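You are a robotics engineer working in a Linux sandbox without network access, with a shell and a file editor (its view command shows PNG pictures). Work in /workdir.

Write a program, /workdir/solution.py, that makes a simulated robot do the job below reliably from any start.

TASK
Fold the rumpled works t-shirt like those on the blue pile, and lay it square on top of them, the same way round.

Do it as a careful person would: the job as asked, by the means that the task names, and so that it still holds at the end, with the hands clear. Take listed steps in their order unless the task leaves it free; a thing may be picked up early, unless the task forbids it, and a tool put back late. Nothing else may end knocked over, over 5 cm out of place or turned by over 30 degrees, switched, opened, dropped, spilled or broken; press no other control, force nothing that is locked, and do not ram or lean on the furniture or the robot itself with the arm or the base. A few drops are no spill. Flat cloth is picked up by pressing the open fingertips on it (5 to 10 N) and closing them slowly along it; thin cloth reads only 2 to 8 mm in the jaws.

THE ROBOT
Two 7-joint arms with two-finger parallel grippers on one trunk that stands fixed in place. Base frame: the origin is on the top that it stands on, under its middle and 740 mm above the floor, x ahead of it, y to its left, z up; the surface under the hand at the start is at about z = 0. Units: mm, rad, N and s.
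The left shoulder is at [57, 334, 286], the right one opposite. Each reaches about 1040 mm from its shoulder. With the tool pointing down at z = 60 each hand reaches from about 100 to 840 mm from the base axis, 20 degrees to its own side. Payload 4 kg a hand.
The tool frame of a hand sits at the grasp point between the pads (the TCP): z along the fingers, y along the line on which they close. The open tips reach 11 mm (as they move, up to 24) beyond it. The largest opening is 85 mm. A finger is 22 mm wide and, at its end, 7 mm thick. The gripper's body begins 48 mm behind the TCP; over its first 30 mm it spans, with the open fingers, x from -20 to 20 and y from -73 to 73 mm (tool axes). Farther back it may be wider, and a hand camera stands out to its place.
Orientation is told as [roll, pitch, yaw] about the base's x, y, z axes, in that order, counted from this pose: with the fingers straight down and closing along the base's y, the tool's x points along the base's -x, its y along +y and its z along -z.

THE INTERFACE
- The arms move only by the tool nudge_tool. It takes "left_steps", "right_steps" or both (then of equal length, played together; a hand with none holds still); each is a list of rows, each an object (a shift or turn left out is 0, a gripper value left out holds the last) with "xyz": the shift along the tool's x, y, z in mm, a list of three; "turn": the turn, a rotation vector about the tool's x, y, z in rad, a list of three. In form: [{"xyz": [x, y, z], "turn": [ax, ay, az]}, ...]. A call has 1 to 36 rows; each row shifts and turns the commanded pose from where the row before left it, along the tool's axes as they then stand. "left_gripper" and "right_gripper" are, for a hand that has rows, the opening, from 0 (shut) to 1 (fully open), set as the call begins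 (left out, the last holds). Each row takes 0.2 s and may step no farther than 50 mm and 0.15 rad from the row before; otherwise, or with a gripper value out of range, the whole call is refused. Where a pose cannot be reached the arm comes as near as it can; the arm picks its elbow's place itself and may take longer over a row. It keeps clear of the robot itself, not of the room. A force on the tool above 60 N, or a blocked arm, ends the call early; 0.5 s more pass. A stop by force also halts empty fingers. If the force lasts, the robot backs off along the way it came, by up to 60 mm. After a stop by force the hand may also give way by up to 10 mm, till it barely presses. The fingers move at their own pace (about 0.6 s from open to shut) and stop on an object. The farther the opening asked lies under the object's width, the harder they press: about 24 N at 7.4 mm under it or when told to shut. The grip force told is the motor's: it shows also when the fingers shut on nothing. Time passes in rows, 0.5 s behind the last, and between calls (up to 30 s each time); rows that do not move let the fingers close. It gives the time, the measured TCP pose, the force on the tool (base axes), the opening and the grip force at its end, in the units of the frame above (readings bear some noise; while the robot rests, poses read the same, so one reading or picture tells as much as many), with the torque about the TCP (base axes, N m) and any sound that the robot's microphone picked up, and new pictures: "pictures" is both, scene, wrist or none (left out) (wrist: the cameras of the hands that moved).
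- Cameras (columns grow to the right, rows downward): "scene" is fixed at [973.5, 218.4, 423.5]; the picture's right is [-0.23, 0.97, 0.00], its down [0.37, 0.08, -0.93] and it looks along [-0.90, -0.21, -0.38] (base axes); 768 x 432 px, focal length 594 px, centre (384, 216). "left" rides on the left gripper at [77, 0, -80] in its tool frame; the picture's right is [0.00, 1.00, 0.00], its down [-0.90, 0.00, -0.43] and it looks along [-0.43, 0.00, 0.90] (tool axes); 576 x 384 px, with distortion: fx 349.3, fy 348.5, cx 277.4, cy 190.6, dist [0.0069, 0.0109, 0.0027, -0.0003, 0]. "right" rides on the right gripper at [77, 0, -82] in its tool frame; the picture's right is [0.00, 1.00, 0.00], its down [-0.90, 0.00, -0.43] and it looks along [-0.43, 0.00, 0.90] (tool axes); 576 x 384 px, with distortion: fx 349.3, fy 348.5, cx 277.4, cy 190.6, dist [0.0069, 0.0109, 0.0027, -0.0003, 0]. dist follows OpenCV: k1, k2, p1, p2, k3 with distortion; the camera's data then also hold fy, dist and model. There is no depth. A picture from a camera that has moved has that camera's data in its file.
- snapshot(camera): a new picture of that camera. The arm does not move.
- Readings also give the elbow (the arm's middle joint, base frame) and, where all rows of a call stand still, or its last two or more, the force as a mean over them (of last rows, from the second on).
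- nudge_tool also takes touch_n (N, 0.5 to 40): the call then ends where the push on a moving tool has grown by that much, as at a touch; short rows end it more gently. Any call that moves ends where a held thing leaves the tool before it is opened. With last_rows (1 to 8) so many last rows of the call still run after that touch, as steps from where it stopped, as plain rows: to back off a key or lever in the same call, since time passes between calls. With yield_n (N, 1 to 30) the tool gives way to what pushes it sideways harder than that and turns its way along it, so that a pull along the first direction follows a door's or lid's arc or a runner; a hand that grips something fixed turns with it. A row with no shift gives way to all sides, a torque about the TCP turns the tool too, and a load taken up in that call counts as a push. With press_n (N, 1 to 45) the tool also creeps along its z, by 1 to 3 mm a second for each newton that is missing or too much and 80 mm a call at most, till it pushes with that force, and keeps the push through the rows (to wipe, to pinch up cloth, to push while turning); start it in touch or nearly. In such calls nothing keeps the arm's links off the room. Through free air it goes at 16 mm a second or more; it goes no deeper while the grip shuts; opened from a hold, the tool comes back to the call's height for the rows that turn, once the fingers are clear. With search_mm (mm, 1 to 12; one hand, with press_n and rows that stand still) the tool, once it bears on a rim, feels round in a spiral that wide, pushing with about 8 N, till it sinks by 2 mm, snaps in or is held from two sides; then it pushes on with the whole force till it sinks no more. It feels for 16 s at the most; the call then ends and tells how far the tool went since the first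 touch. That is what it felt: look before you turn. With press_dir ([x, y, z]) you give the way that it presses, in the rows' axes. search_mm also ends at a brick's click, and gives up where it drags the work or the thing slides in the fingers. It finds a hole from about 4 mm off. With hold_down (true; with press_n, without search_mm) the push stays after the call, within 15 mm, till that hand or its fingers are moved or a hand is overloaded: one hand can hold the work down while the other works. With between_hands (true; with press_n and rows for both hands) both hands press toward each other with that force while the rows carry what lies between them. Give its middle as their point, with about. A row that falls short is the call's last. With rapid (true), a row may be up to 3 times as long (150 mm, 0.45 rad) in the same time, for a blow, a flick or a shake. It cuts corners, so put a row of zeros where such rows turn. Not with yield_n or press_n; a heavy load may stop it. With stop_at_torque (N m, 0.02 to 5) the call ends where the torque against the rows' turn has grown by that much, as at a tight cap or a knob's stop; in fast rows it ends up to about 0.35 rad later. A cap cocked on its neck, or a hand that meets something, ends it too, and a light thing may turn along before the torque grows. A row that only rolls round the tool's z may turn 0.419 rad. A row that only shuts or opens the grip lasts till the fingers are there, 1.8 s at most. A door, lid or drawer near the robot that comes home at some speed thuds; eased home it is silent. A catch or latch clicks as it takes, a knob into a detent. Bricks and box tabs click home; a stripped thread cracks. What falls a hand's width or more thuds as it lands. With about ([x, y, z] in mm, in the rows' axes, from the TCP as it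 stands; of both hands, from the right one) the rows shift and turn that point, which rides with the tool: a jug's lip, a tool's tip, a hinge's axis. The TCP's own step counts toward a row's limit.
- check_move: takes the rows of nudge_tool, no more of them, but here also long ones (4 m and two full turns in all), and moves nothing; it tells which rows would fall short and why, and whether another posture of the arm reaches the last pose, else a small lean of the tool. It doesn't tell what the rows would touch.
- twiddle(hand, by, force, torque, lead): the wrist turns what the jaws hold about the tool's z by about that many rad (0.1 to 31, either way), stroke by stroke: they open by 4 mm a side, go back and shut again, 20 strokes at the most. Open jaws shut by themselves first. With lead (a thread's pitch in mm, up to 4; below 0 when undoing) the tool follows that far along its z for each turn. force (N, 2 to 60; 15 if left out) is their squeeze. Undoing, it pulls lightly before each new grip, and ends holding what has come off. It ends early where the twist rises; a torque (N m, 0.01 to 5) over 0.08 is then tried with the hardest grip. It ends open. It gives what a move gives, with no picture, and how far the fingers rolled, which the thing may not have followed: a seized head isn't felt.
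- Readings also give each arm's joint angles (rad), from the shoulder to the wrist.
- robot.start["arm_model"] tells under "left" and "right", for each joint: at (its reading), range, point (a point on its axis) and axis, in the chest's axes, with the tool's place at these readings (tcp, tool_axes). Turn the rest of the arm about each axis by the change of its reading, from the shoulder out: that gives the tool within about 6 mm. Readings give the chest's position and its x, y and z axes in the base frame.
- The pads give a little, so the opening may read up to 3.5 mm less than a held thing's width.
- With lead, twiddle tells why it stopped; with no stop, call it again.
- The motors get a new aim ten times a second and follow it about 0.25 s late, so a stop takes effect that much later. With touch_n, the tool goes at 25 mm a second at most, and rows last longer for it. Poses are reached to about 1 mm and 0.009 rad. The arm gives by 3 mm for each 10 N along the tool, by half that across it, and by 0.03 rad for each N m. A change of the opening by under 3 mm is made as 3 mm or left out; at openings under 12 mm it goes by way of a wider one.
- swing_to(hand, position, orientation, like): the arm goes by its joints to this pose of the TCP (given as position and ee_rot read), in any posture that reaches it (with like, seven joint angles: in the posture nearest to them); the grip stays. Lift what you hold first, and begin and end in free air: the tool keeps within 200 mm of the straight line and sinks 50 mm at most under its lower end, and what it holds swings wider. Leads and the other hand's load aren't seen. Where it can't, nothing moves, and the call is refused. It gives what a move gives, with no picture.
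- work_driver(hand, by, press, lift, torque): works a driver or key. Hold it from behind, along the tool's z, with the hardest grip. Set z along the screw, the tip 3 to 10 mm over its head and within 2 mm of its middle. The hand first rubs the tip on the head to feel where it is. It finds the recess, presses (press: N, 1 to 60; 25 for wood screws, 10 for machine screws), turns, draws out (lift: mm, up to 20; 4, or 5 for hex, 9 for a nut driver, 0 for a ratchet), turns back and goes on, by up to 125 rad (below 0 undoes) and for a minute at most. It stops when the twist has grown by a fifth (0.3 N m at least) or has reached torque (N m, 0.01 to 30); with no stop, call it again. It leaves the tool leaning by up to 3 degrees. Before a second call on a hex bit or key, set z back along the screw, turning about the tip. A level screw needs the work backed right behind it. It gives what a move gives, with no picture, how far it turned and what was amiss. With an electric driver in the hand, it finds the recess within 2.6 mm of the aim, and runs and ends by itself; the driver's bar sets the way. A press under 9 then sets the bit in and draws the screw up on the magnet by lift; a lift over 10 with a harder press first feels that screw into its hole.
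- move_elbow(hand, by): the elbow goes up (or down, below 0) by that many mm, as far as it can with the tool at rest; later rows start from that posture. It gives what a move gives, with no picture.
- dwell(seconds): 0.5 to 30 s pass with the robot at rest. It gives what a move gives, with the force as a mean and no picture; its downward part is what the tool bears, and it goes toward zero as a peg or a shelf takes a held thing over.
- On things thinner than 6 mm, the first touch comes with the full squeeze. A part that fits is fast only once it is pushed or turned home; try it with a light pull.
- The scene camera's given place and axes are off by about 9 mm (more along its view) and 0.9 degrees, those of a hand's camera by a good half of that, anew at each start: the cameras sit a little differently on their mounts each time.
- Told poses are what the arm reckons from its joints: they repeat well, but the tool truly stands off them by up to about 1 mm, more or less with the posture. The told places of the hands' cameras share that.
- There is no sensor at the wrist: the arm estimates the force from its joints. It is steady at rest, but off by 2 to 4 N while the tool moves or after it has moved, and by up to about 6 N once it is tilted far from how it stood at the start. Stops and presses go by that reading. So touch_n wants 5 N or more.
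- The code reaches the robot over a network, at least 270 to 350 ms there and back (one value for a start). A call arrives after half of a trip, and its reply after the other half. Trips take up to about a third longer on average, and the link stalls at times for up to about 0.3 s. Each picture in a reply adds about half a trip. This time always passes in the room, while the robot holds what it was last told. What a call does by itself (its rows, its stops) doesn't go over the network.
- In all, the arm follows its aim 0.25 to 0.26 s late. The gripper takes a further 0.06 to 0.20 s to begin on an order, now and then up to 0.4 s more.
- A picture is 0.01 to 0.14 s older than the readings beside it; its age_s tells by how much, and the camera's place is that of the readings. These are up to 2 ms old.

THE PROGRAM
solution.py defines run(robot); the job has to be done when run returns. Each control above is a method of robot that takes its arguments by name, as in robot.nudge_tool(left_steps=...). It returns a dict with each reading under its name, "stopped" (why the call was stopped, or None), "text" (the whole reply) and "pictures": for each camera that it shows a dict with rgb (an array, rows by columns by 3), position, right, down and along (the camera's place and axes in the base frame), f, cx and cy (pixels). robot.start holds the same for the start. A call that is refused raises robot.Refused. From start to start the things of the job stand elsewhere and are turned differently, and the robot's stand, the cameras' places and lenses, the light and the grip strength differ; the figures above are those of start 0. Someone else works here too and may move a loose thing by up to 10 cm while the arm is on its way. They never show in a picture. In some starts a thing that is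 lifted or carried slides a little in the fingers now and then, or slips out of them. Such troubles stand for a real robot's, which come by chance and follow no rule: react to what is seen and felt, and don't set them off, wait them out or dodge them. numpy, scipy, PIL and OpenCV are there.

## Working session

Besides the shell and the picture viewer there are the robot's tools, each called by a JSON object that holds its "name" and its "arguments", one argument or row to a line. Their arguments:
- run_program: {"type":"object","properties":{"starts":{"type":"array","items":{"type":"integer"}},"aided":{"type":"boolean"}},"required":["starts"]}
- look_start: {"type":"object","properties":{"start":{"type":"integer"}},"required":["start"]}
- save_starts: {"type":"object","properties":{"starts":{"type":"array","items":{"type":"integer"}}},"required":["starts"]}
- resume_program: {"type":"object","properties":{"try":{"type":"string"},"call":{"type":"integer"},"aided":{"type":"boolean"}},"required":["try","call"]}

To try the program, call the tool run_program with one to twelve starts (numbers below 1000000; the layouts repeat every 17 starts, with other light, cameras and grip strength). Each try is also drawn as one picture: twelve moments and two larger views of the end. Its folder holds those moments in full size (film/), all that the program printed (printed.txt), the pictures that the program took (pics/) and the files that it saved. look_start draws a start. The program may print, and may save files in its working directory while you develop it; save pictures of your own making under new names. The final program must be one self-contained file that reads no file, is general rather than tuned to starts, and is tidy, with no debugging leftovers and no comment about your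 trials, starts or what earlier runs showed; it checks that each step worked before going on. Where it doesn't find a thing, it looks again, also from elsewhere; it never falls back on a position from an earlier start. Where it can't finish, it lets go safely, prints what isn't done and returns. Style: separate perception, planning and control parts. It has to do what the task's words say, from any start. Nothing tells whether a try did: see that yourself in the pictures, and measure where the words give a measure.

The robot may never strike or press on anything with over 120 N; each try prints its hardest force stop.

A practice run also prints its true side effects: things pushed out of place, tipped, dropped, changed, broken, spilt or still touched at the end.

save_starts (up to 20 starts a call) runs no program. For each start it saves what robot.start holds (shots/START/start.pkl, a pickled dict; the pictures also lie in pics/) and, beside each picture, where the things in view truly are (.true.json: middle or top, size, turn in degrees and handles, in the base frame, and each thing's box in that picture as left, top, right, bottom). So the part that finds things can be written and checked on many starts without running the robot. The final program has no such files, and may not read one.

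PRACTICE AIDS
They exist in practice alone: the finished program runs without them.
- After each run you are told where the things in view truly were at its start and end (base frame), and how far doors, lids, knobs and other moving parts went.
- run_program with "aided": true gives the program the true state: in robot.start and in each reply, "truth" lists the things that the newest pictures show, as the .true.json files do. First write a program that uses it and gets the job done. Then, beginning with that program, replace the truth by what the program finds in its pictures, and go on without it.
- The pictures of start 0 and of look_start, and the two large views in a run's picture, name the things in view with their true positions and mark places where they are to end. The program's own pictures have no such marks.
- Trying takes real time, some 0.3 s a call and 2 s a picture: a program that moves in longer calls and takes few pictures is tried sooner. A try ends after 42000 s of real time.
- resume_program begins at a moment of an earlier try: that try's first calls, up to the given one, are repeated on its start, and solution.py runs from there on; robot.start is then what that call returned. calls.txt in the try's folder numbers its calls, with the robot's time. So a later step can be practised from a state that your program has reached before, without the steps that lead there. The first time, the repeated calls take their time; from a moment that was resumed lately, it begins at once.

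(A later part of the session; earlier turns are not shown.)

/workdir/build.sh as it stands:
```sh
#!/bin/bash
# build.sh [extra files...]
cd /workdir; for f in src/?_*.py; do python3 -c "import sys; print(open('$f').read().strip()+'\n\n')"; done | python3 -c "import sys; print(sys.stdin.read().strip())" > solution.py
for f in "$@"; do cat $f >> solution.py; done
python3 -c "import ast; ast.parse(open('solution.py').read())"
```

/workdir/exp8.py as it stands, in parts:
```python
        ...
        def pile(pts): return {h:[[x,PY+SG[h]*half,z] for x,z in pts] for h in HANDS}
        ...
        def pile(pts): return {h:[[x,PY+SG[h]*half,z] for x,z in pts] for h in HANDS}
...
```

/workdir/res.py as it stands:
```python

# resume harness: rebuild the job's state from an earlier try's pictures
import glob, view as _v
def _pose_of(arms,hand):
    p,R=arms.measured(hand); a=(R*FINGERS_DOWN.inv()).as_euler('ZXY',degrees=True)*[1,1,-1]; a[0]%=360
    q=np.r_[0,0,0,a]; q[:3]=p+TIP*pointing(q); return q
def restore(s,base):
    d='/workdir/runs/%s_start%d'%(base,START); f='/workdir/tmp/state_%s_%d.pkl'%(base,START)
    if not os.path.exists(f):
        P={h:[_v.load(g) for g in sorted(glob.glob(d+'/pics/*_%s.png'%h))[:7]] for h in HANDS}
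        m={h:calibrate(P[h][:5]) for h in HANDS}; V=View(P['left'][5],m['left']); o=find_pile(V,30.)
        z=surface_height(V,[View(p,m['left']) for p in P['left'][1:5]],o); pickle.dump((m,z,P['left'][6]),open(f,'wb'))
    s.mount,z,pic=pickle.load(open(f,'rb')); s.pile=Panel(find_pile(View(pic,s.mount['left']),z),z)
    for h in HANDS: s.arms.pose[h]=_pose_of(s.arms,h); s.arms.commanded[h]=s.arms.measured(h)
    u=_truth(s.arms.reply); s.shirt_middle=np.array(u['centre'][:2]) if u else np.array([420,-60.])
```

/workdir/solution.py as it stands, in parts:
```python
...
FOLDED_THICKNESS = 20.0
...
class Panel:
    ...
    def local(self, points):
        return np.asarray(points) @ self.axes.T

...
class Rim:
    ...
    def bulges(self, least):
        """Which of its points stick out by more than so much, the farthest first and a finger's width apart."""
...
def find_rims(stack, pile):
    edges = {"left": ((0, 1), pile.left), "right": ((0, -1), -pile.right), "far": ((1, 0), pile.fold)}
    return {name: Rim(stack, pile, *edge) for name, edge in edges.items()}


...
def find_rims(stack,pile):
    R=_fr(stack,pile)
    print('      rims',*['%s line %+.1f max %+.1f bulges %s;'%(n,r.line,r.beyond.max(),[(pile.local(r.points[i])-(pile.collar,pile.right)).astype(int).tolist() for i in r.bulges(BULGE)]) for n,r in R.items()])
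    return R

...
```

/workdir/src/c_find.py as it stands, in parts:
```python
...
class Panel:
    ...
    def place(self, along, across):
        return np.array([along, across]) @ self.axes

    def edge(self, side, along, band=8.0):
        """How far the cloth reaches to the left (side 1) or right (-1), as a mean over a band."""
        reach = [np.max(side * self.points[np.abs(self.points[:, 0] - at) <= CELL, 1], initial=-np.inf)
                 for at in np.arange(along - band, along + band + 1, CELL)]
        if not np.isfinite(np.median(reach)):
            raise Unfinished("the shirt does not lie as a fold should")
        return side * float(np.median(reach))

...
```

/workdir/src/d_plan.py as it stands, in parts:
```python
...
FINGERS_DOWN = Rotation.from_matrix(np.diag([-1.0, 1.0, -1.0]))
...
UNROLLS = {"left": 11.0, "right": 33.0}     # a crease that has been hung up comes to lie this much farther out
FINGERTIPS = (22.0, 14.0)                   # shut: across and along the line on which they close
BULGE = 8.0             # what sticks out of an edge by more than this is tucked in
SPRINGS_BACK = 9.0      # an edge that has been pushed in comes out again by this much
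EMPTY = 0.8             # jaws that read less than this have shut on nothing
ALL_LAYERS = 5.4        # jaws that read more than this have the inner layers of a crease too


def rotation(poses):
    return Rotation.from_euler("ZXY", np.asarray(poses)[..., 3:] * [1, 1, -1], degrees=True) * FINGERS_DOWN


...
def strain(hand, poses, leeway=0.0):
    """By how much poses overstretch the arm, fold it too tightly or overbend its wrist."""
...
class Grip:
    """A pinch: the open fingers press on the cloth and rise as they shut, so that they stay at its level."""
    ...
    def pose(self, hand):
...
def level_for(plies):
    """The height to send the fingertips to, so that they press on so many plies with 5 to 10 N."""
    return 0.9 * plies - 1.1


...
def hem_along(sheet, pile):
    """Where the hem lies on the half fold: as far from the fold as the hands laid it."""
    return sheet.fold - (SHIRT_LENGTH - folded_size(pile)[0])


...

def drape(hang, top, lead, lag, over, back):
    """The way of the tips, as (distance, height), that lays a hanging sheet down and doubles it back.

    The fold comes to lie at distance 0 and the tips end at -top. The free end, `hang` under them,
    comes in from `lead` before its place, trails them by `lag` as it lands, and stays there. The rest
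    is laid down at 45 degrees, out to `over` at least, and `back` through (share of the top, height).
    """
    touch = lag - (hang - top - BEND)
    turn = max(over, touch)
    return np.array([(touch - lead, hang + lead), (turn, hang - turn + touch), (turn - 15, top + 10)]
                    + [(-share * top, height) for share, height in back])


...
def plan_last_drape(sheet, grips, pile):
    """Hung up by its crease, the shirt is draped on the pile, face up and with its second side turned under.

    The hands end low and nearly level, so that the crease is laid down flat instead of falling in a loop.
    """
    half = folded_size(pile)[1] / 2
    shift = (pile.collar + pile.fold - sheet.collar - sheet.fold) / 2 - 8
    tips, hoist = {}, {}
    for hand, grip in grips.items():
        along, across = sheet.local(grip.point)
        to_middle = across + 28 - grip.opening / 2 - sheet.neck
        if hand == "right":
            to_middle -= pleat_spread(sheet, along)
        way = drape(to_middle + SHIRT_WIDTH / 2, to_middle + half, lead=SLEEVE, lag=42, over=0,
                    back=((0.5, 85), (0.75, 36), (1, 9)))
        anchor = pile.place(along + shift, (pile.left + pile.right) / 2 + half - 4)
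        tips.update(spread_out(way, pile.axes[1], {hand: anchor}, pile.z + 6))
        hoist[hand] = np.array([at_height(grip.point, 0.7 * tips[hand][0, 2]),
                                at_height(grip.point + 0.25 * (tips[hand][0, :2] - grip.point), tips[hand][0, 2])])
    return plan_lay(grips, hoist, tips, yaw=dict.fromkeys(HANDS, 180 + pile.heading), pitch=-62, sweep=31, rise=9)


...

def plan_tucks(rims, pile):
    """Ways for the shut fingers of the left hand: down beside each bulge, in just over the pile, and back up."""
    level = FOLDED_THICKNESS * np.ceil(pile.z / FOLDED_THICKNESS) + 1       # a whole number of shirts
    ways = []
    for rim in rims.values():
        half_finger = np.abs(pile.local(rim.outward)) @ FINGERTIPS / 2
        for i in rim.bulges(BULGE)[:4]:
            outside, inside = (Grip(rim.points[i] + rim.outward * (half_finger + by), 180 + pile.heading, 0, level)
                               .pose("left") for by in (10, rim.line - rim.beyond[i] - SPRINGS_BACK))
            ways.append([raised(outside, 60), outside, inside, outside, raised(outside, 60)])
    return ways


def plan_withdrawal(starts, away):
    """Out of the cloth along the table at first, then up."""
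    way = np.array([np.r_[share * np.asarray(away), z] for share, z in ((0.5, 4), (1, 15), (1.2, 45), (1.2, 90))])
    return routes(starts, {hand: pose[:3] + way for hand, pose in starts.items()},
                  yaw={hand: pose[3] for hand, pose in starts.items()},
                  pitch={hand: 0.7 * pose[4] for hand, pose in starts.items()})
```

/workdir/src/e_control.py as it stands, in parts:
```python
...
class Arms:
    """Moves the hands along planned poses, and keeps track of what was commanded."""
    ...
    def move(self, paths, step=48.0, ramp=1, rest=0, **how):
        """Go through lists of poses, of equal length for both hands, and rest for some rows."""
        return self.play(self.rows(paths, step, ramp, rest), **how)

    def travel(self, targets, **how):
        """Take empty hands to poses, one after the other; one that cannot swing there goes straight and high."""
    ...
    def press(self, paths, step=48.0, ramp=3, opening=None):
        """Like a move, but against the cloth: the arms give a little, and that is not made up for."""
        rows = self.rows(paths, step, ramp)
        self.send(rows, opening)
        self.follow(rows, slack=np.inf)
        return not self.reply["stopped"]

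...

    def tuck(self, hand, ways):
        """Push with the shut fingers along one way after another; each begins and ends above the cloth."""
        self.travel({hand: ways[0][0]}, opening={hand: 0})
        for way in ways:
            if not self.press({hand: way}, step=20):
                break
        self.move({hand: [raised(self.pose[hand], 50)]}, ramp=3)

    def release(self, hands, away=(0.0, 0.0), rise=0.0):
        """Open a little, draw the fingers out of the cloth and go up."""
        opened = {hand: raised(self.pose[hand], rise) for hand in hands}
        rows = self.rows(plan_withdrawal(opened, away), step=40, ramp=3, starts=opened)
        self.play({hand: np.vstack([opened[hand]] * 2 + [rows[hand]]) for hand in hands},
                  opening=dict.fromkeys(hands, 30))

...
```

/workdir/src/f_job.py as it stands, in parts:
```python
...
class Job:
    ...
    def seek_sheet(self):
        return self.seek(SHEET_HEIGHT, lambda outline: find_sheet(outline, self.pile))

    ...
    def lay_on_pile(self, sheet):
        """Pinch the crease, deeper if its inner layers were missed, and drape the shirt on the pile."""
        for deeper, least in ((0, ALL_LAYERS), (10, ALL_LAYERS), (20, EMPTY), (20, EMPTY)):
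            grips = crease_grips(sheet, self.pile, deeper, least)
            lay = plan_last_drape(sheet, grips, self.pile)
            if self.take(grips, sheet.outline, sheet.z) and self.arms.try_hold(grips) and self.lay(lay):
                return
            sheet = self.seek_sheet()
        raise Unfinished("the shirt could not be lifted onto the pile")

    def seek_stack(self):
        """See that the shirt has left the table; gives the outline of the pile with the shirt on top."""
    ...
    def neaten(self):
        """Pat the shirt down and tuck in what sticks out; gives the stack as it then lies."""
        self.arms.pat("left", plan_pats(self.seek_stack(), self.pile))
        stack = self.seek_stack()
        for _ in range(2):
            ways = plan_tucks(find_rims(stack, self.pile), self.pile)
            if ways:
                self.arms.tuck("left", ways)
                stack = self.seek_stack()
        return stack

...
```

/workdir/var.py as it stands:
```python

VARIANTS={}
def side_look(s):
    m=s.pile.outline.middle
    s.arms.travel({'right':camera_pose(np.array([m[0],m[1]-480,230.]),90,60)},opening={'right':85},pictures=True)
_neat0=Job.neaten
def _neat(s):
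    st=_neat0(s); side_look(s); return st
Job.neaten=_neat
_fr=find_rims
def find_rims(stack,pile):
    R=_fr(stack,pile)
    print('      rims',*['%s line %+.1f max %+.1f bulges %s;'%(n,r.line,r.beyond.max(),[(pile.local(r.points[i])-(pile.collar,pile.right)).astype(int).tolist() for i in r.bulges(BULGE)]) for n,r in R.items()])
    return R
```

View /workdir/tmp/m.png

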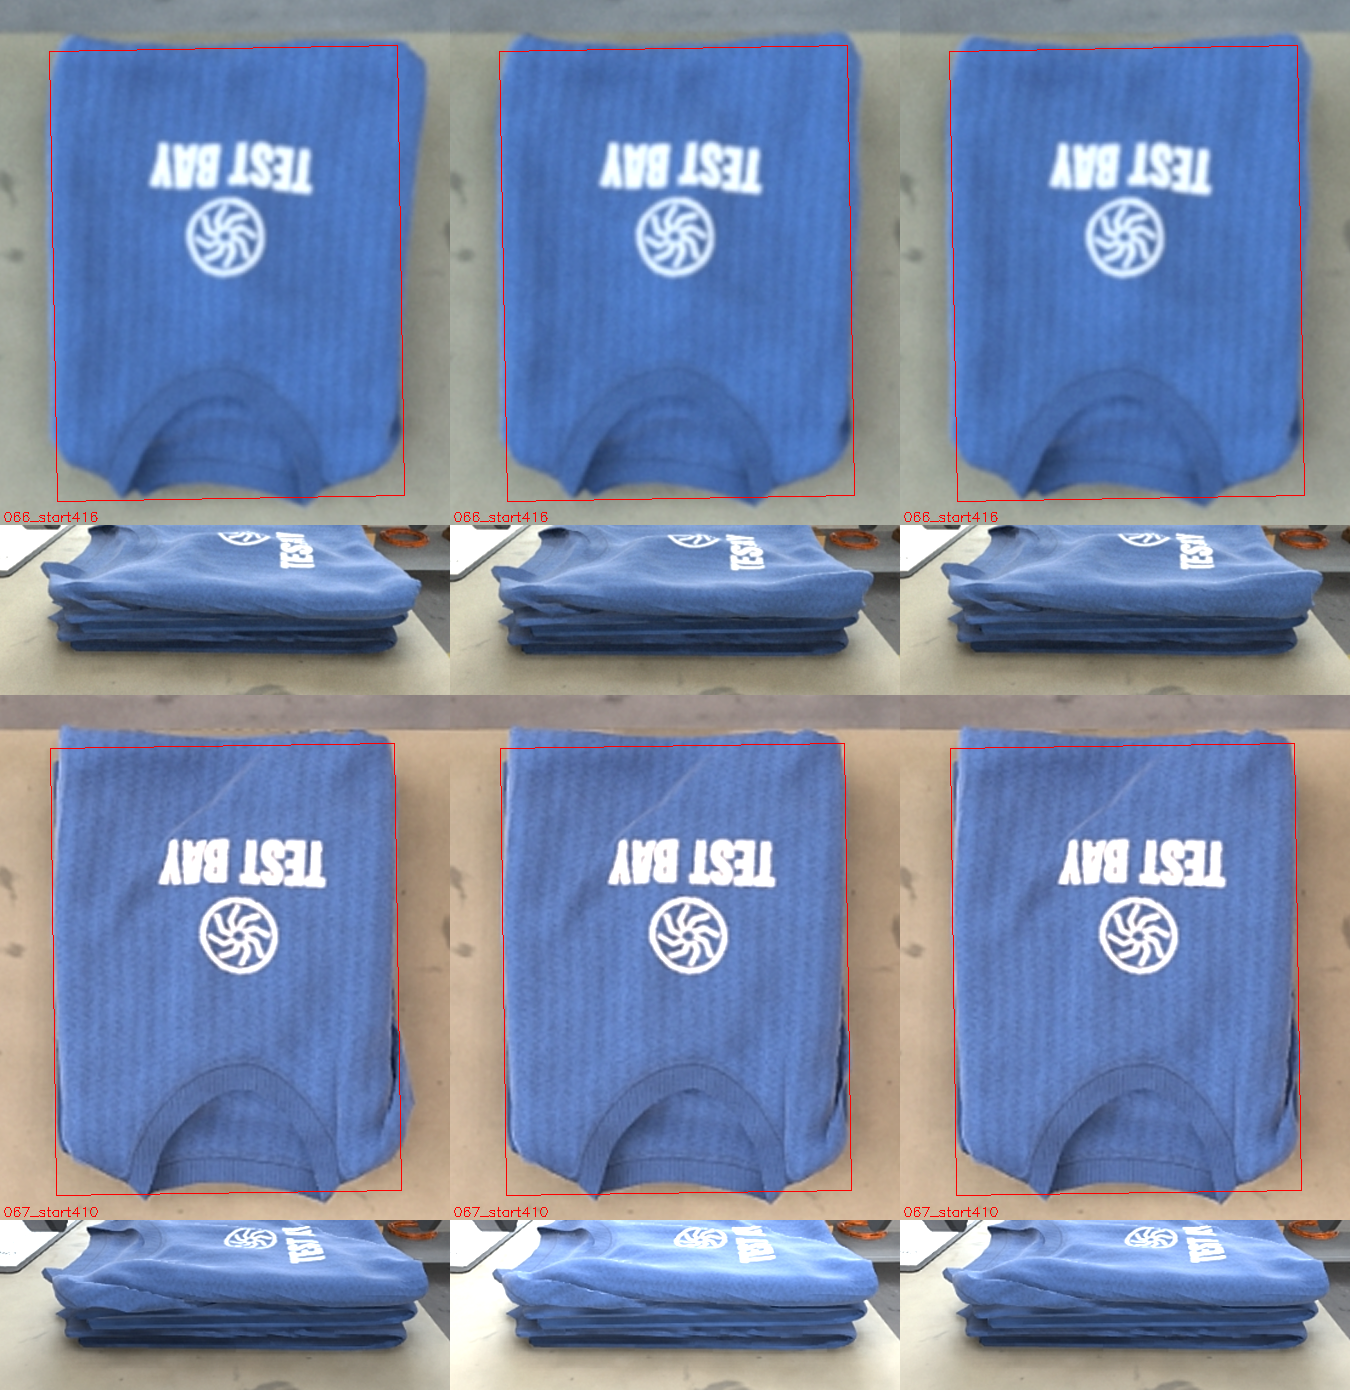

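```bash
cd /workdir && cat > x14.py <<'E'

X=dict(far=(32,12,56),near=(7,60))
X.update({68:dict(),69:dict(far=(19,12,56)),70:dict(near=(12,56))}.get(RUN,{}))
def crease_grips(sheet, pile, deeper, least):
    near = np.clip(hem_along(sheet, pile) + 20 + deeper / 2, sheet.collar + 76, sheet.collar + 104)
    B={'left':(sheet.fold-X['far'][0],)+X['far'][1:],'right':(near,)+X['near']}
    return {hand: Grip(sheet.place(along, sheet.edge(1, along) + m - o / 2), 180 + sheet.heading, o, level_for(8)) for hand,(along,m,o) in B.items()}
def _do(s):
    restore(s,'050'); A=s.arms; sheet=s.seek_sheet(); print(X)
    s.lay_on_pile(sheet); s.seek_stack()
Job.do=_do
E
./build.sh dev.py var.py res.py x14.py
```

```text
(no output)
```

{"name": "resume_program", "arguments": {
  "try": "050_start312",
  "call": 46,
  "aided": true
}}

```text
start 312: the program ran to its end; ended at 199 s after 18 calls; force stops 0; side effects: none; picture: runs/068_start312/film.png
truly, at the start (base frame, mm): works t-shirt middle [427.0, -88.0, 12.0], its own corners (two of the hem, then the upper outer ends) [[368.0, 124.0, 2.0], [360.0, -373.0, 2.0], [477.0, -103.0, 34.0], [576.0, -89.0, 28.0]], the middle of its top edge [237.0, 3.0, 2.0], 37% lying open; folded works t-shirt middle [477.0, 374.0, 29.0], turned 91.0 degrees; folded works t-shirt middle [459.0, 369.0, 9.0], turned 89.0 degrees
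truly, at the end (base frame, mm): works t-shirt middle [490.0, 375.0, 53.0], its own corners (two of the hem, then the upper outer ends) [[363.0, 375.0, 41.0], [345.0, 418.0, 41.0], [448.0, 315.0, 40.0], [460.0, 387.0, 56.0]], the middle of its top edge [308.0, 372.0, 41.0], 27% lying open
Done: the shirt lies folded on the pile.
```

{"name": "resume_program", "arguments": {
  "try": "050_start312",
  "call": 46,
  "aided": true
}}

```text
start 312: the program ran to its end; ended at 199 s after 18 calls; force stops 0; side effects: none; picture: runs/069_start312/film.png
truly, at the start (base frame, mm): works t-shirt middle [427.0, -88.0, 12.0], its own corners (two of the hem, then the upper outer ends) [[368.0, 124.0, 2.0], [360.0, -373.0, 2.0], [477.0, -103.0, 34.0], [576.0, -89.0, 28.0]], the middle of its top edge [237.0, 3.0, 2.0], 37% lying open; folded works t-shirt middle [477.0, 374.0, 29.0], turned 91.0 degrees; folded works t-shirt middle [459.0, 369.0, 9.0], turned 89.0 degrees
truly, at the end (base frame, mm): works t-shirt middle [491.0, 371.0, 53.0], its own corners (two of the hem, then the upper outer ends) [[371.0, 377.0, 48.0], [345.0, 410.0, 41.0], [449.0, 306.0, 40.0], [445.0, 388.0, 51.0]], the middle of its top edge [313.0, 373.0, 41.0], 26% lying open
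Done: the shirt lies folded on the pile.
```

{"name": "resume_program", "arguments": {
  "try": "050_start312",
  "call": 46,
  "aided": true
}}

```text
start 312: the program ran to its end; ended at 198 s after 18 calls; force stops 0; side effects: none; picture: runs/070_start312/film.png
truly, at the start (base frame, mm): works t-shirt middle [427.0, -88.0, 12.0], its own corners (two of the hem, then the upper outer ends) [[368.0, 124.0, 2.0], [360.0, -373.0, 2.0], [477.0, -103.0, 34.0], [576.0, -89.0, 28.0]], the middle of its top edge [237.0, 3.0, 2.0], 37% lying open; folded works t-shirt middle [477.0, 374.0, 29.0], turned 91.0 degrees; folded works t-shirt middle [459.0, 369.0, 9.0], turned 89.0 degrees
truly, at the end (base frame, mm): works t-shirt middle [492.0, 376.0, 53.0], its own corners (two of the hem, then the upper outer ends) [[374.0, 379.0, 41.0], [347.0, 417.0, 41.0], [452.0, 344.0, 40.0], [452.0, 395.0, 55.0]], the middle of its top edge [303.0, 378.0, 41.0], 27% lying open
Done: the shirt lies folded on the pile.
```

```bash
cd /workdir && python3 t_end2.py 050 062 068 069 070 && cp tmp/m.png tmp/keep_068.png; for r in runs/068* runs/069* runs/070*; do echo == $r; grep -E "pinch.press|try_hold|lay.carry" $r/log.txt | sed -E 's/^([0-9]+) ([a-z_.]+)\[[0-9]+\].* l \[.*\] F-?[0-9]+ (w[0-9.]+) \| r \[.*\] F-?[0-9]+ (w[0-9.]+)/\1:\3,\4/' | tr '\n' ' '; echo; done
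```

```text
062_start312  -5  +0  +0  -2  -5  -6  -6  -3  -1 |  +4  +2  -4 | collar +6 far +11 -5 +2
068_start312  -7  -4  -2  -5  -7  -6  -8  -7  -3 |  +0  -1  -4 | collar +3 far +0 -2 +0
069_start312  -5  -2  -2  -3  -5  -4  -8  -5  -1 |  -3  -3  -6 | collar +3 far +0 -1 +2
070_start312  -7  -4  -4  -5  -7  -6  -8  -7  -3 |  -1  -1  -4 | collar +5 far +0 -2 -1
== runs/068_start312
7:w56.8,w60.7 8:w18.7,w18.5 9:w5.9,w7.7 10:w5.5,w7.3 11:w5.5,w7.3 12:w5.5,w6.8 13:w5.3,w6.8 14:w5.5,w6.8 
== runs/069_start312
7:w56.3,w60.7 8:w18.7,w17.6 9:w6.4,w7.7 10:w5.9,w7.7 11:w5.9,w7.7 12:w5.9,w7.3 13:w5.5,w7.3 14:w5.5,w7.3 
== runs/070_start312
7:w56.8,w56.3 8:w18.7,w19.1 9:w6.4,w7.3 10:w5.9,w6.8 11:w5.9,w6.8 12:w5.9,w6.4 13:w5.3,w6.4 14:w5.5,w6.4 
```

View /workdir/tmp/m.png

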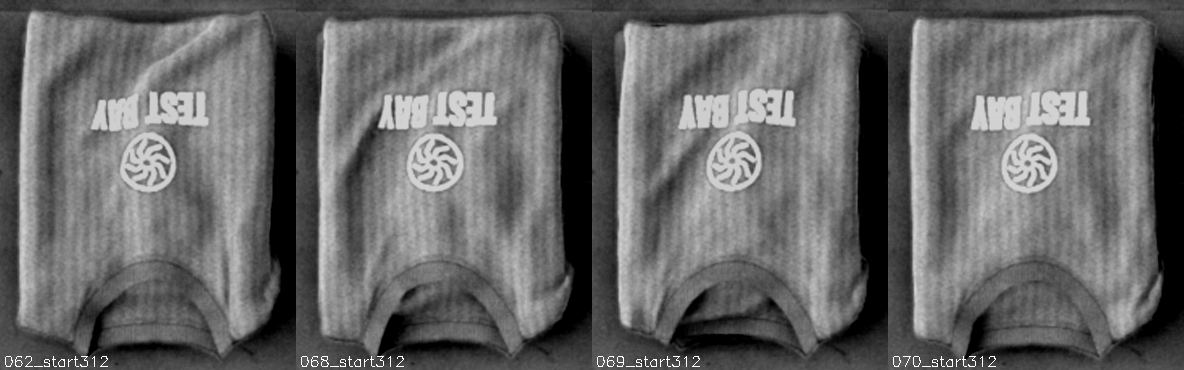

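```bash
cd /workdir && python3 - <<'E'
def between(p,a,b,new):
    s=open(p).read(); i=s.index(a); j=s.index(b,i); open(p,'w').write(s[:i]+new+s[j:])
def sub(p,old,new):
    s=open(p).read(); assert s.count(old)==1,(p,old); open(p,'w').write(s.replace(old,new))
between('src/d_plan.py','def crease_grips','def drape(','''def crease_grips(sheet, pile, deeper, least):
    """At the crease of the first side: by the fold, and just far enough from the collar to take the hem too.

    Held any farther from it, the collar would droop and land turned under. The hands bite no deeper
    than they have to, since a deep bite wrinkles the face.
    """
    near = np.clip(hem_along(sheet, pile) + 20 + deeper / 2, sheet.collar + 76, sheet.collar + 104)
    bites = {"left": (sheet.fold - 32, 56, EMPTY), "right": (near, 56 + deeper, least)}
    return {hand: Grip(sheet.place(along, sheet.edge(1, along) + 12 - opening / 2), 180 + sheet.heading, opening,
                       level_for(8), least=thickness)
            for hand, (along, opening, thickness) in bites.items()}


''')
sub('src/d_plan.py','''        along, across = sheet.local(grip.point)
        to_middle = across + 28 - grip.opening / 2 - sheet.neck
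''','''        along = sheet.local(grip.point)[0]
        to_middle = sheet.edge(1, along) - 16 - sheet.neck
''')
between('src/d_plan.py','def plan_tucks','def plan_withdrawal','''def plan_tucks(rims, pile):
    """Pushes (from, to) for the shut fingertips, just over the pile, that make each bulge flush with its edge."""
    level = FOLDED_THICKNESS * np.ceil(pile.z / FOLDED_THICKNESS) + 1       # a whole number of shirts
    pushes = []
    for rim in rims.values():
        half_finger = np.abs(pile.local(rim.outward)) @ FINGERTIPS / 2
        for i in rim.bulges(BULGE)[:4]:
            pushes.append([Grip(rim.points[i] + rim.outward * (half_finger + by), 180 + pile.heading, 0, level)
                           for by in (10, rim.line - rim.beyond[i] - SPRINGS_BACK)])
    return pushes


''')
between('src/e_control.py','    def tuck','    def release','''    def tuck(self, hand, pushes, clear=60.0):
        """Lower the shut fingers at one place after another, and push sideways from there and back."""
        self.travel({hand: pushes[0][0].above(hand, 2 * clear)}, opening={hand: 0})
        for start, end in pushes:
            above = start.above(hand, clear)
            way = [start.pose(hand), end.pose(hand), start.pose(hand), above]
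            if not (self.move({hand: [above]}, ramp=3) and self.press({hand: way}, step=20)):
                break
        self.move({hand: [start.above(hand, 2 * clear)]}, ramp=3)

''')
sub('src/f_job.py','''            ways = plan_tucks(find_rims(stack, self.pile), self.pile)
            if ways:
                self.arms.tuck("left", ways)
                stack = self.seek_stack()
''','''            pushes = plan_tucks(find_rims(stack, self.pile), self.pile)
            if not pushes:
                break
            self.arms.tuck("left", pushes)
            stack = self.seek_stack()
''')
sub('src/f_job.py','deeper if its inner layers were missed','deeper if the hem within it was missed')
between('src/d_plan.py','FINGERTIPS =','def rotation','''SPRINGS_BACK = 9.0      # an edge that has been pushed in comes out again by this much
BULGE = 8.0             # what sticks out of an edge by more than this is tucked in
FINGERTIPS = (22, 14)   # their size when shut: across and along their closing line
EMPTY = 0.8             # jaws that read less than this have shut on nothing
ALL_LAYERS = 5.4        # jaws that read more than this have the hem within a crease too


''')
E
./build.sh; diff -r src src_050 | grep -c '^[<>]'; awk 'length>120' solution.py; sed -n 8,28p src/d_plan.py
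cat > t_tuck2.py <<'E'
# every possible push round each pile: reachable, within a call's rows, and clear of the shirt on the way?
import numpy as np, solution as S
class R:
    class Refused(Exception): pass
    def __init__(s): s.start={}; s.rows=0
    def reply(s):
        r={'stopped':None,'text':'','left_position':s.p.copy(),'left_ee_rot':(s.R*S.FINGERS_DOWN.inv()).as_euler('xyz')}; return r
    def swing_to(s,hand,position,orientation,like): s.p=np.array(position); s.R=S.Rotation.from_euler('xyz',orientation)*S.FINGERS_DOWN; return s.reply()
    def nudge_tool(s,left_steps,**k):
        s.rows=max(s.rows,len(left_steps))
        for r in left_steps: s.p=s.p+s.R.apply(r['xyz']); s.R=s.R*S.Rotation.from_rotvec(r['turn'])
        return s.reply()
for px in (377,427,477):
  for py in (374,524):
    pushes=[]
    for x,y,o in [(-130,-165,(0,-1)),(-100,-160,(0,-1)),(170,-165,(0,-1)),(205,-130,(1,0)),(205,140,(1,0)),(170,165,(0,1)),(-130,165,(0,1))]:
        p=np.array([px+x,py+y],float); o=np.array(o,float)
        pushes.append([S.Grip(p+o*(9+by),181,0,41.) for by in (10,-30)])
    r=R(); A=S.Arms(r); A.tuck('left',pushes)
    print(px,py,'rows',r.rows,'twist',[(int(a.pose('left')[5]),int(b.pose('left')[5])) for a,b in pushes],'above',[np.round(a.above('left',60)[4:]).astype(int).tolist() for a,b in pushes],'strain',max(round(float(S.strain('left',a.above('left',h))),1) for a,b in pushes for h in (60,120)))
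E
python3 t_tuck2.py
```

```text
109
# ======================================================================================

TIP = 38.0
FINGERS_DOWN = Rotation.from_matrix(np.diag([-1.0, 1.0, -1.0]))
SHOULDER = {hand: np.array([57.0, 334.0 * SIDE[hand], 286.0]) for hand in HANDS}
UPPER_ARM, FOREARM, WRIST_TO_TIP = 421.0, 314.0, 309.0 + TIP
CAMERA_PLACE, CAMERA_TILT = np.array([77.0, 0.0, -81.0 - TIP]), 25.5

HANDS_APART = 168.0     # room for a camera between two hands
ARMS_APART = 175.0      # room between the middles of their links
BEND = 15.0             # a fold takes up this much cloth
SLEEVE = 125.0          # a sleeve hangs less than this far under the shirt's side
UNROLLS = {"left": 11.0, "right": 33.0}     # a crease that has been hung up comes to lie this much farther out
SPRINGS_BACK = 9.0      # an edge that has been pushed in comes out again by this much
BULGE = 8.0             # what sticks out of an edge by more than this is tucked in
FINGERTIPS = (22, 14)   # their size when shut: across and along their closing line
EMPTY = 0.8             # jaws that read less than this have shut on nothing
ALL_LAYERS = 5.4        # jaws that read more than this have the hem within a crease too


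def rotation(poses):
377 374 rows 13 twist [(6, 10), (0, 4), (0, 0), (0, 0), (0, 0), (0, 0), (0, 0)] above [[0, 6], [0, 0], [0, 0], [0, 0], [0, 0], [0, 0], [0, 0]] strain 0.0
377 524 rows 13 twist [(14, 14), (8, 8), (0, 0), (0, 0), (0, 0), (0, 0), (0, 0)] above [[0, 14], [0, 8], [0, 0], [0, 0], [0, 0], [0, 0], [0, 0]] strain 0.0
427 374 rows 13 twist [(0, 0), (0, 0), (0, 0), (0, 0), (0, 0), (0, 0), (0, 0)] above [[0, 0], [0, 0], [0, 0], [0, 0], [0, 0], [0, 0], [0, 0]] strain 0.0
427 524 rows 13 twist [(4, 4), (0, 0), (0, 0), (0, 0), (0, 0), (0, 0), (0, 0)] above [[0, 4], [0, 0], [0, 0], [0, 0], [0, 0], [0, 0], [0, 0]] strain 0.0
477 374 rows 13 twist [(0, 0), (0, 0), (0, 0), (0, 0), (0, 0), (0, 0), (0, 0)] above [[0, 0], [0, 0], [0, 0], [0, 0], [0, 0], [0, 0], [0, 0]] strain 0.0
477 524 rows 13 twist [(0, 0), (0, 0), (0, 0), (0, 0), (-2, 0), (0, 0), (0, 0)] above [[0, 0], [0, 0], [0, 0], [0, 0], [-1, -5], [0, 0], [0, 0]] strain 1.4
```

{"name": "run_program", "arguments": {
  "starts": [420,421,422,423,424,425,426,427,428,429,430,431]
}}

```text
start 420: the program ran to its end; ended at 250 s after 83 calls; force stops 0; side effects: none; picture: runs/071_start420/film.png
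truly, at the start (base frame, mm): works t-shirt middle [347.0, 38.0, 12.0], its own corners (two of the hem, then the upper outer ends) [[217.0, 216.0, 2.0], [383.0, -253.0, 2.0], [398.0, 41.0, 34.0], [486.0, 89.0, 28.0]], the middle of its top edge [137.0, 56.0, 2.0], 37% lying open; folded works t-shirt middle [427.0, 474.0, 29.0], turned 91.0 degrees; folded works t-shirt middle [409.0, 469.0, 9.0], turned 89.0 degrees
truly, at the end (base frame, mm): works t-shirt middle [440.0, 472.0, 50.0], its own corners (two of the hem, then the upper outer ends) [[310.0, 464.0, 41.0], [294.0, 536.0, 41.0], [413.0, 436.0, 40.0], [377.0, 506.0, 51.0]], the middle of its top edge [256.0, 472.0, 41.0], 29% lying open
Done: the shirt lies folded on the pile.

start 421: the program ran to its end; ended at 282 s after 95 calls; force stops 0; side effects: none; picture: runs/071_start421/film.png
truly, at the start (base frame, mm): works t-shirt middle [370.0, 29.0, 12.0], its own corners (two of the hem, then the upper outer ends) [[242.0, 209.0, 2.0], [405.0, -261.0, 2.0], [421.0, 32.0, 34.0], [510.0, 79.0, 28.0]], the middle of its top edge [160.0, 49.0, 2.0], 37% lying open; folded works t-shirt middle [427.0, 474.0, 29.0], turned 91.0 degrees; folded works t-shirt middle [409.0, 469.0, 9.0], turned 89.0 degrees
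truly, at the end (base frame, mm): works t-shirt middle [446.0, 469.0, 50.0], its own corners (two of the hem, then the upper outer ends) [[325.0, 488.0, 41.0], [295.0, 536.0, 41.0], [413.0, 441.0, 40.0], [434.0, 495.0, 46.0]], the middle of its top edge [258.0, 480.0, 41.0], 29% lying open
Done: the shirt lies folded on the pile.

start 422: the program ran to its end; ended at 247 s after 79 calls; force stops 0; side effects: none; picture: runs/071_start422/film.png
truly, at the start (base frame, mm): works t-shirt middle [399.0, -7.0, 12.0], its own corners (two of the hem, then the upper outer ends) [[361.0, 210.0, 2.0], [304.0, -284.0, 2.0], [446.0, -27.0, 34.0], [547.0, -23.0, 28.0]], the middle of its top edge [218.0, 102.0, 2.0], 37% lying open; folded works t-shirt middle [426.0, 474.0, 29.0], turned 91.0 degrees; folded works t-shirt middle [409.0, 469.0, 9.0], turned 89.0 degrees
truly, at the end (base frame, mm): works t-shirt middle [444.0, 476.0, 51.0], its own corners (two of the hem, then the upper outer ends) [[318.0, 479.0, 41.0], [301.0, 532.0, 41.0], [413.0, 435.0, 40.0], [416.0, 499.0, 44.0]], the middle of its top edge [252.0, 477.0, 41.0], 28% lying open
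Done: the shirt lies folded on the pile.

start 423: the program ran to its end; ended at 262 s after 89 calls; force stops 0; side effects: none; picture: runs/071_start423/film.png
truly, at the start (base frame, mm): works t-shirt middle [359.0, -67.0, 12.0], its own corners (two of the hem, then the upper outer ends) [[323.0, 150.0, 2.0], [262.0, -344.0, 2.0], [407.0, -87.0, 34.0], [507.0, -84.0, 28.0]], the middle of its top edge [179.0, 43.0, 2.0], 37% lying open; folded works t-shirt middle [377.0, 374.0, 29.0], turned 91.0 degrees; folded works t-shirt middle [359.0, 369.0, 9.0], turned 89.0 degrees
truly, at the end (base frame, mm): works t-shirt middle [389.0, 365.0, 50.0], its own corners (two of the hem, then the upper outer ends) [[247.0, 339.0, 41.0], [233.0, 417.0, 41.0], [340.0, 335.0, 40.0], [383.0, 366.0, 44.0]], the middle of its top edge [197.0, 365.0, 41.0], 29% lying open
Done: the shirt lies folded on the pile.

start 424: the program ran to its end; ended at 285 s after 95 calls; force stops 0; side effects: none; picture: runs/071_start424/film.png
truly, at the start (base frame, mm): works t-shirt middle [415.0, -66.0, 12.0], its own corners (two of the hem, then the upper outer ends) [[385.0, 152.0, 2.0], [311.0, -340.0, 2.0], [462.0, -87.0, 34.0], [562.0, -87.0, 28.0]], the middle of its top edge [238.0, 49.0, 2.0], 37% lying open; folded works t-shirt middle [426.0, 424.0, 29.0], turned 91.0 degrees; folded works t-shirt middle [409.0, 419.0, 9.0], turned 89.0 degrees
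truly, at the end (base frame, mm): works t-shirt middle [445.0, 416.0, 50.0], its own corners (two of the hem, then the upper outer ends) [[313.0, 382.0, 41.0], [295.0, 468.0, 41.0], [411.0, 378.0, 40.0], [448.0, 430.0, 51.0]], the middle of its top edge [251.0, 425.0, 41.0], 29% lying open
Done: the shirt lies folded on the pile.

start 425: the program ran to its end; ended at 290 s after 98 calls; force stops 0; side effects: none; picture: runs/071_start425/film.png
truly, at the start (base frame, mm): works t-shirt middle [460.0, 43.0, 12.0], its own corners (two of the hem, then the upper outer ends) [[426.0, 261.0, 2.0], [362.0, -232.0, 2.0], [508.0, 23.0, 34.0], [608.0, 26.0, 28.0]], the middle of its top edge [281.0, 155.0, 2.0], 37% lying open; folded works t-shirt middle [476.0, 524.0, 29.0], turned 91.0 degrees; folded works t-shirt middle [459.0, 519.0, 9.0], turned 89.0 degrees
truly, at the end (base frame, mm): works t-shirt middle [498.0, 528.0, 50.0], its own corners (two of the hem, then the upper outer ends) [[377.0, 557.0, 41.0], [355.0, 586.0, 41.0], [473.0, 492.0, 40.0], [435.0, 561.0, 45.0]], the middle of its top edge [309.0, 528.0, 41.0], 28% lying open
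Done: the shirt lies folded on the pile.

start 426: the program ran to its end; ended at 281 s after 98 calls; force stops 0; side effects: none; picture: runs/071_start426/film.png
truly, at the start (base frame, mm): works t-shirt middle [313.0, 13.0, 12.0], its own corners (two of the hem, then the upper outer ends) [[217.0, 211.0, 2.0], [298.0, -279.0, 2.0], [364.0, 7.0, 34.0], [459.0, 39.0, 28.0]], the middle of its top edge [109.0, 68.0, 2.0], 37% lying open; folded works t-shirt middle [376.0, 474.0, 29.0], turned 91.0 degrees; folded works t-shirt middle [359.0, 469.0, 9.0], turned 89.0 degrees
truly, at the end (base frame, mm): works t-shirt middle [398.0, 467.0, 50.0], its own corners (two of the hem, then the upper outer ends) [[276.0, 454.0, 41.0], [258.0, 519.0, 41.0], [366.0, 444.0, 40.0], [392.0, 480.0, 45.0]], the middle of its top edge [207.0, 475.0, 41.0], 28% lying open
Done: the shirt lies folded on the pile.

start 427: the program ran to its end; ended at 243 s after 79 calls; force stops 0; side effects: none; picture: runs/071_start427/film.png
truly, at the start (base frame, mm): works t-shirt middle [434.0, -26.0, 12.0], its own corners (two of the hem, then the upper outer ends) [[326.0, 166.0, 2.0], [437.0, -319.0, 2.0], [486.0, -29.0, 34.0], [579.0, 8.0, 28.0]], the middle of its top edge [227.0, 16.0, 2.0], 37% lying open; folded works t-shirt middle [477.0, 424.0, 29.0], turned 91.0 degrees; folded works t-shirt middle [459.0, 419.0, 9.0], turned 89.0 degrees
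truly, at the end (base frame, mm): works t-shirt middle [493.0, 426.0, 50.0], its own corners (two of the hem, then the upper outer ends) [[362.0, 419.0, 42.0], [342.0, 480.0, 43.0], [447.0, 394.0, 40.0], [450.0, 470.0, 44.0]], the middle of its top edge [303.0, 415.0, 41.0], 28% lying open
Done: the shirt lies folded on the pile.

start 428: the program ran to its end; ended at 250 s after 85 calls; force stops 0; side effects: none; picture: runs/071_start428/film.png
truly, at the start (base frame, mm): works t-shirt middle [476.0, -84.0, 12.0], its own corners (two of the hem, then the upper outer ends) [[431.0, 132.0, 2.0], [390.0, -364.0, 2.0], [524.0, -102.0, 34.0], [624.0, -95.0, 28.0]], the middle of its top edge [292.0, 20.0, 2.0], 37% lying open; folded works t-shirt middle [477.0, 374.0, 29.0], turned 91.0 degrees; folded works t-shirt middle [459.0, 369.0, 9.0], turned 89.0 degrees
truly, at the end (base frame, mm): works t-shirt middle [494.0, 372.0, 50.0], its own corners (two of the hem, then the upper outer ends) [[368.0, 369.0, 41.0], [345.0, 410.0, 41.0], [448.0, 321.0, 40.0], [485.0, 397.0, 44.0]], the middle of its top edge [302.0, 365.0, 41.0], 28% lying open
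Done: the shirt lies folded on the pile.

start 429: the program ran to its end; ended at 252 s after 85 calls; force stops 0; side effects: none; picture: runs/071_start429/film.png
truly, at the start (base frame, mm): works t-shirt middle [325.0, -102.0, 12.0], its own corners (two of the hem, then the upper outer ends) [[245.0, 103.0, 2.0], [288.0, -393.0, 2.0], [376.0, -112.0, 34.0], [473.0, -88.0, 28.0]], the middle of its top edge [126.0, -32.0, 2.0], 37% lying open; folded works t-shirt middle [376.0, 374.0, 29.0], turned 91.0 degrees; folded works t-shirt middle [359.0, 369.0, 9.0], turned 89.0 degrees
truly, at the end (base frame, mm): works t-shirt middle [390.0, 374.0, 50.0], its own corners (two of the hem, then the upper outer ends) [[247.0, 339.0, 41.0], [241.0, 422.0, 41.0], [354.0, 326.0, 40.0], [363.0, 406.0, 55.0]], the middle of its top edge [209.0, 376.0, 41.0], 28% lying open
Done: the shirt lies folded on the pile.

start 430: the program ran to its end; ended at 298 s after 101 calls; force stops 0; side effects: none; picture: runs/071_start430/film.png
truly, at the start (base frame, mm): works t-shirt middle [457.0, 116.0, 12.0], its own corners (two of the hem, then the upper outer ends) [[390.0, 326.0, 2.0], [401.0, -171.0, 2.0], [507.0, 103.0, 34.0], [606.0, 121.0, 28.0]], the middle of its top edge [263.0, 200.0, 2.0], 37% lying open; folded works t-shirt middle [476.0, 524.0, 29.0], turned 91.0 degrees; folded works t-shirt middle [459.0, 519.0, 9.0], turned 89.0 degrees
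truly, at the end (base frame, mm): works t-shirt middle [486.0, 523.0, 50.0], its own corners (two of the hem, then the upper outer ends) [[342.0, 501.0, 41.0], [323.0, 584.0, 41.0], [446.0, 481.0, 40.0], [444.0, 556.0, 48.0]], the middle of its top edge [306.0, 512.0, 41.0], 28% lying open
Done: the shirt lies folded on the pile.

start 431: the program ran to its end; ended at 293 s after 99 calls; force stops 0; side effects: none; picture: runs/071_start431/film.png
truly, at the start (base frame, mm): works t-shirt middle [427.0, -88.0, 12.0], its own corners (two of the hem, then the upper outer ends) [[368.0, 124.0, 2.0], [360.0, -373.0, 2.0], [477.0, -103.0, 34.0], [576.0, -89.0, 28.0]], the middle of its top edge [237.0, 3.0, 2.0], 37% lying open; folded works t-shirt middle [477.0, 374.0, 29.0], turned 91.0 degrees; folded works t-shirt middle [459.0, 369.0, 9.0], turned 89.0 degrees
truly, at the end (base frame, mm): works t-shirt middle [489.0, 367.0, 50.0], its own corners (two of the hem, then the upper outer ends) [[360.0, 376.0, 41.0], [336.0, 400.0, 41.0], [435.0, 325.0, 40.0], [495.0, 388.0, 44.0]], the middle of its top edge [293.0, 362.0, 41.0], 28% lying open
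Done: the shirt lies folded on the pile.
```

```bash
cd /workdir && cp solution.py solution_071.py && cp -r src src_071 && python3 ev.py 071 | tee tmp/ev071.txt; cp tmp/m.png tmp/keep_071.png
```

```text
071_start420 z33 | open L359 236..263 | turned L366 116..130 || L+2(+4) R+2(+6) far-4(+1) collar+6 logo[-6 -9] []
071_start421 z30 | open L365 230..242 | turned L368 108..125 || L+2(+5) R+0(+6) far-3(+4) collar+5 logo[-3 -2] []
071_start422 z30 | open L361 236..247 | turned L366 105..122 || L+1(+4) R-5(+1) far-1(+6) collar+3 logo[-7 -4] []
071_start423 z30 | open L357 225..239 | turned L364 110..135 || L+1(+4) R+8(+12) far-8(-6) collar+11 logo[-12  -3] []
071_start424 z30 | open L361 227..261 | turned L363 115..131 || L+5(+7) R+5(+10) far-4(+4) collar+5 logo[-3  0] []
071_start425 z30 | open L369 266..291 | turned L366 104..114 || L+2(+3) R-7(-3) far+6(+13) collar-2 logo[-2 -7] []
071_start426 z30 | open L359 227..243 | turned L364 107..130 || L-2(+0) R+3(+10) far-2(+5) collar+5 logo[-6 -6] []
071_start427 z27 | open L365 235..248 | turned L367 107..118 || L+4(+5) R-5(-1) far+0(+5) collar+8 logo[-7 -9] []
071_start428 z24 | open L361 241..266 | turned L366 103..123 || L-2(+1) R-1(+5) far-1(+5) collar+8 logo[-7 -3] []
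071_start429 z30 | open L354 240..298 | turned L356 111..119 || L+0(+3) R-4(-2) far-6(+1) collar+1 logo[1 3] []
071_start430 z30 | open L359 234..246 | turned L358 108..113 | turned L360 105..115 || L+2(+5) R-3(+0) far-8(-2) collar+4 logo[-5 -2] []
071_start431 z24 | open L363 233..241 | turned L366 103..123 || L-1(+0) R-1(+3) far-7(+3) collar+12 logo[-10   0] []
```

```bash
cd /workdir && cmp solution.py solution_071.py && echo same && wc solution.py && cat tmp/ev071.txt && ls
```

```text
same
 1143  6871 55721 solution.py
071_start420 z33 | open L359 236..263 | turned L366 116..130 || L+2(+4) R+2(+6) far-4(+1) collar+6 logo[-6 -9] []
071_start421 z30 | open L365 230..242 | turned L368 108..125 || L+2(+5) R+0(+6) far-3(+4) collar+5 logo[-3 -2] []
071_start422 z30 | open L361 236..247 | turned L366 105..122 || L+1(+4) R-5(+1) far-1(+6) collar+3 logo[-7 -4] []
071_start423 z30 | open L357 225..239 | turned L364 110..135 || L+1(+4) R+8(+12) far-8(-6) collar+11 logo[-12  -3] []
071_start424 z30 | open L361 227..261 | turned L363 115..131 || L+5(+7) R+5(+10) far-4(+4) collar+5 logo[-3  0] []
071_start425 z30 | open L369 266..291 | turned L366 104..114 || L+2(+3) R-7(-3) far+6(+13) collar-2 logo[-2 -7] []
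071_start426 z30 | open L359 227..243 | turned L364 107..130 || L-2(+0) R+3(+10) far-2(+5) collar+5 logo[-6 -6] []
071_start427 z27 | open L365 235..248 | turned L367 107..118 || L+4(+5) R-5(-1) far+0(+5) collar+8 logo[-7 -9] []
071_start428 z24 | open L361 241..266 | turned L366 103..123 || L-2(+1) R-1(+5) far-1(+5) collar+8 logo[-7 -3] []
071_start429 z30 | open L354 240..298 | turned L356 111..119 || L+0(+3) R-4(-2) far-6(+1) collar+1 logo[1 3] []
071_start430 z30 | open L359 234..246 | turned L358 108..113 | turned L360 105..115 || L+2(+5) R-3(+0) far-8(-2) collar+4 logo[-5 -2] []
071_start431 z24 | open L363 233..241 | turned L366 103..123 || L-1(+0) R-1(+3) far-7(+3) collar+12 logo[-10   0] []
__pycache__
air.py
build.sh
close.py
dev.py
dry.py
dry2.py
ev.py
exp8.py
exp9.py
fin.py
flips.sh
hmap.py
kin.py
lib.py
mont.py
nth.sh
pics
replay.py
res.py
runs
shots
show.py
show.sh
sim2d.py
solution.py
solution_040.py
solution_050.py
solution_058.py
solution_071.py
src
src_037
src_040
src_046
src_050
src_057exp
src_058
src_071
start0
sum.sh
t2.py
t3.py
t4.py
t5.py
t6.py
t7.py
t_arm.py
t_ba.py
t_bulge.py
t_cal.py
t_col.py
t_col2.py
t_edge.py
t_end.py
t_end2.py
t_find.py
t_flap.py
t_head.py
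t_hem.py
t_inner.py
t_neck.py
t_pat.py
t_pics.py
t_pinch.py
t_plan.py
t_sh.py
t_side.py
t_tips.py
t_tk.py
t_tuck.py
t_tuck2.py
t_wr.py
tmp
var.py
view.py
x1.py
x10.py
x11.py
x12.py
x13.py
x14.py
x2.py
x3.py
x4.py
x5.py
x6.py
x7.py
x8.py
x9.py
```

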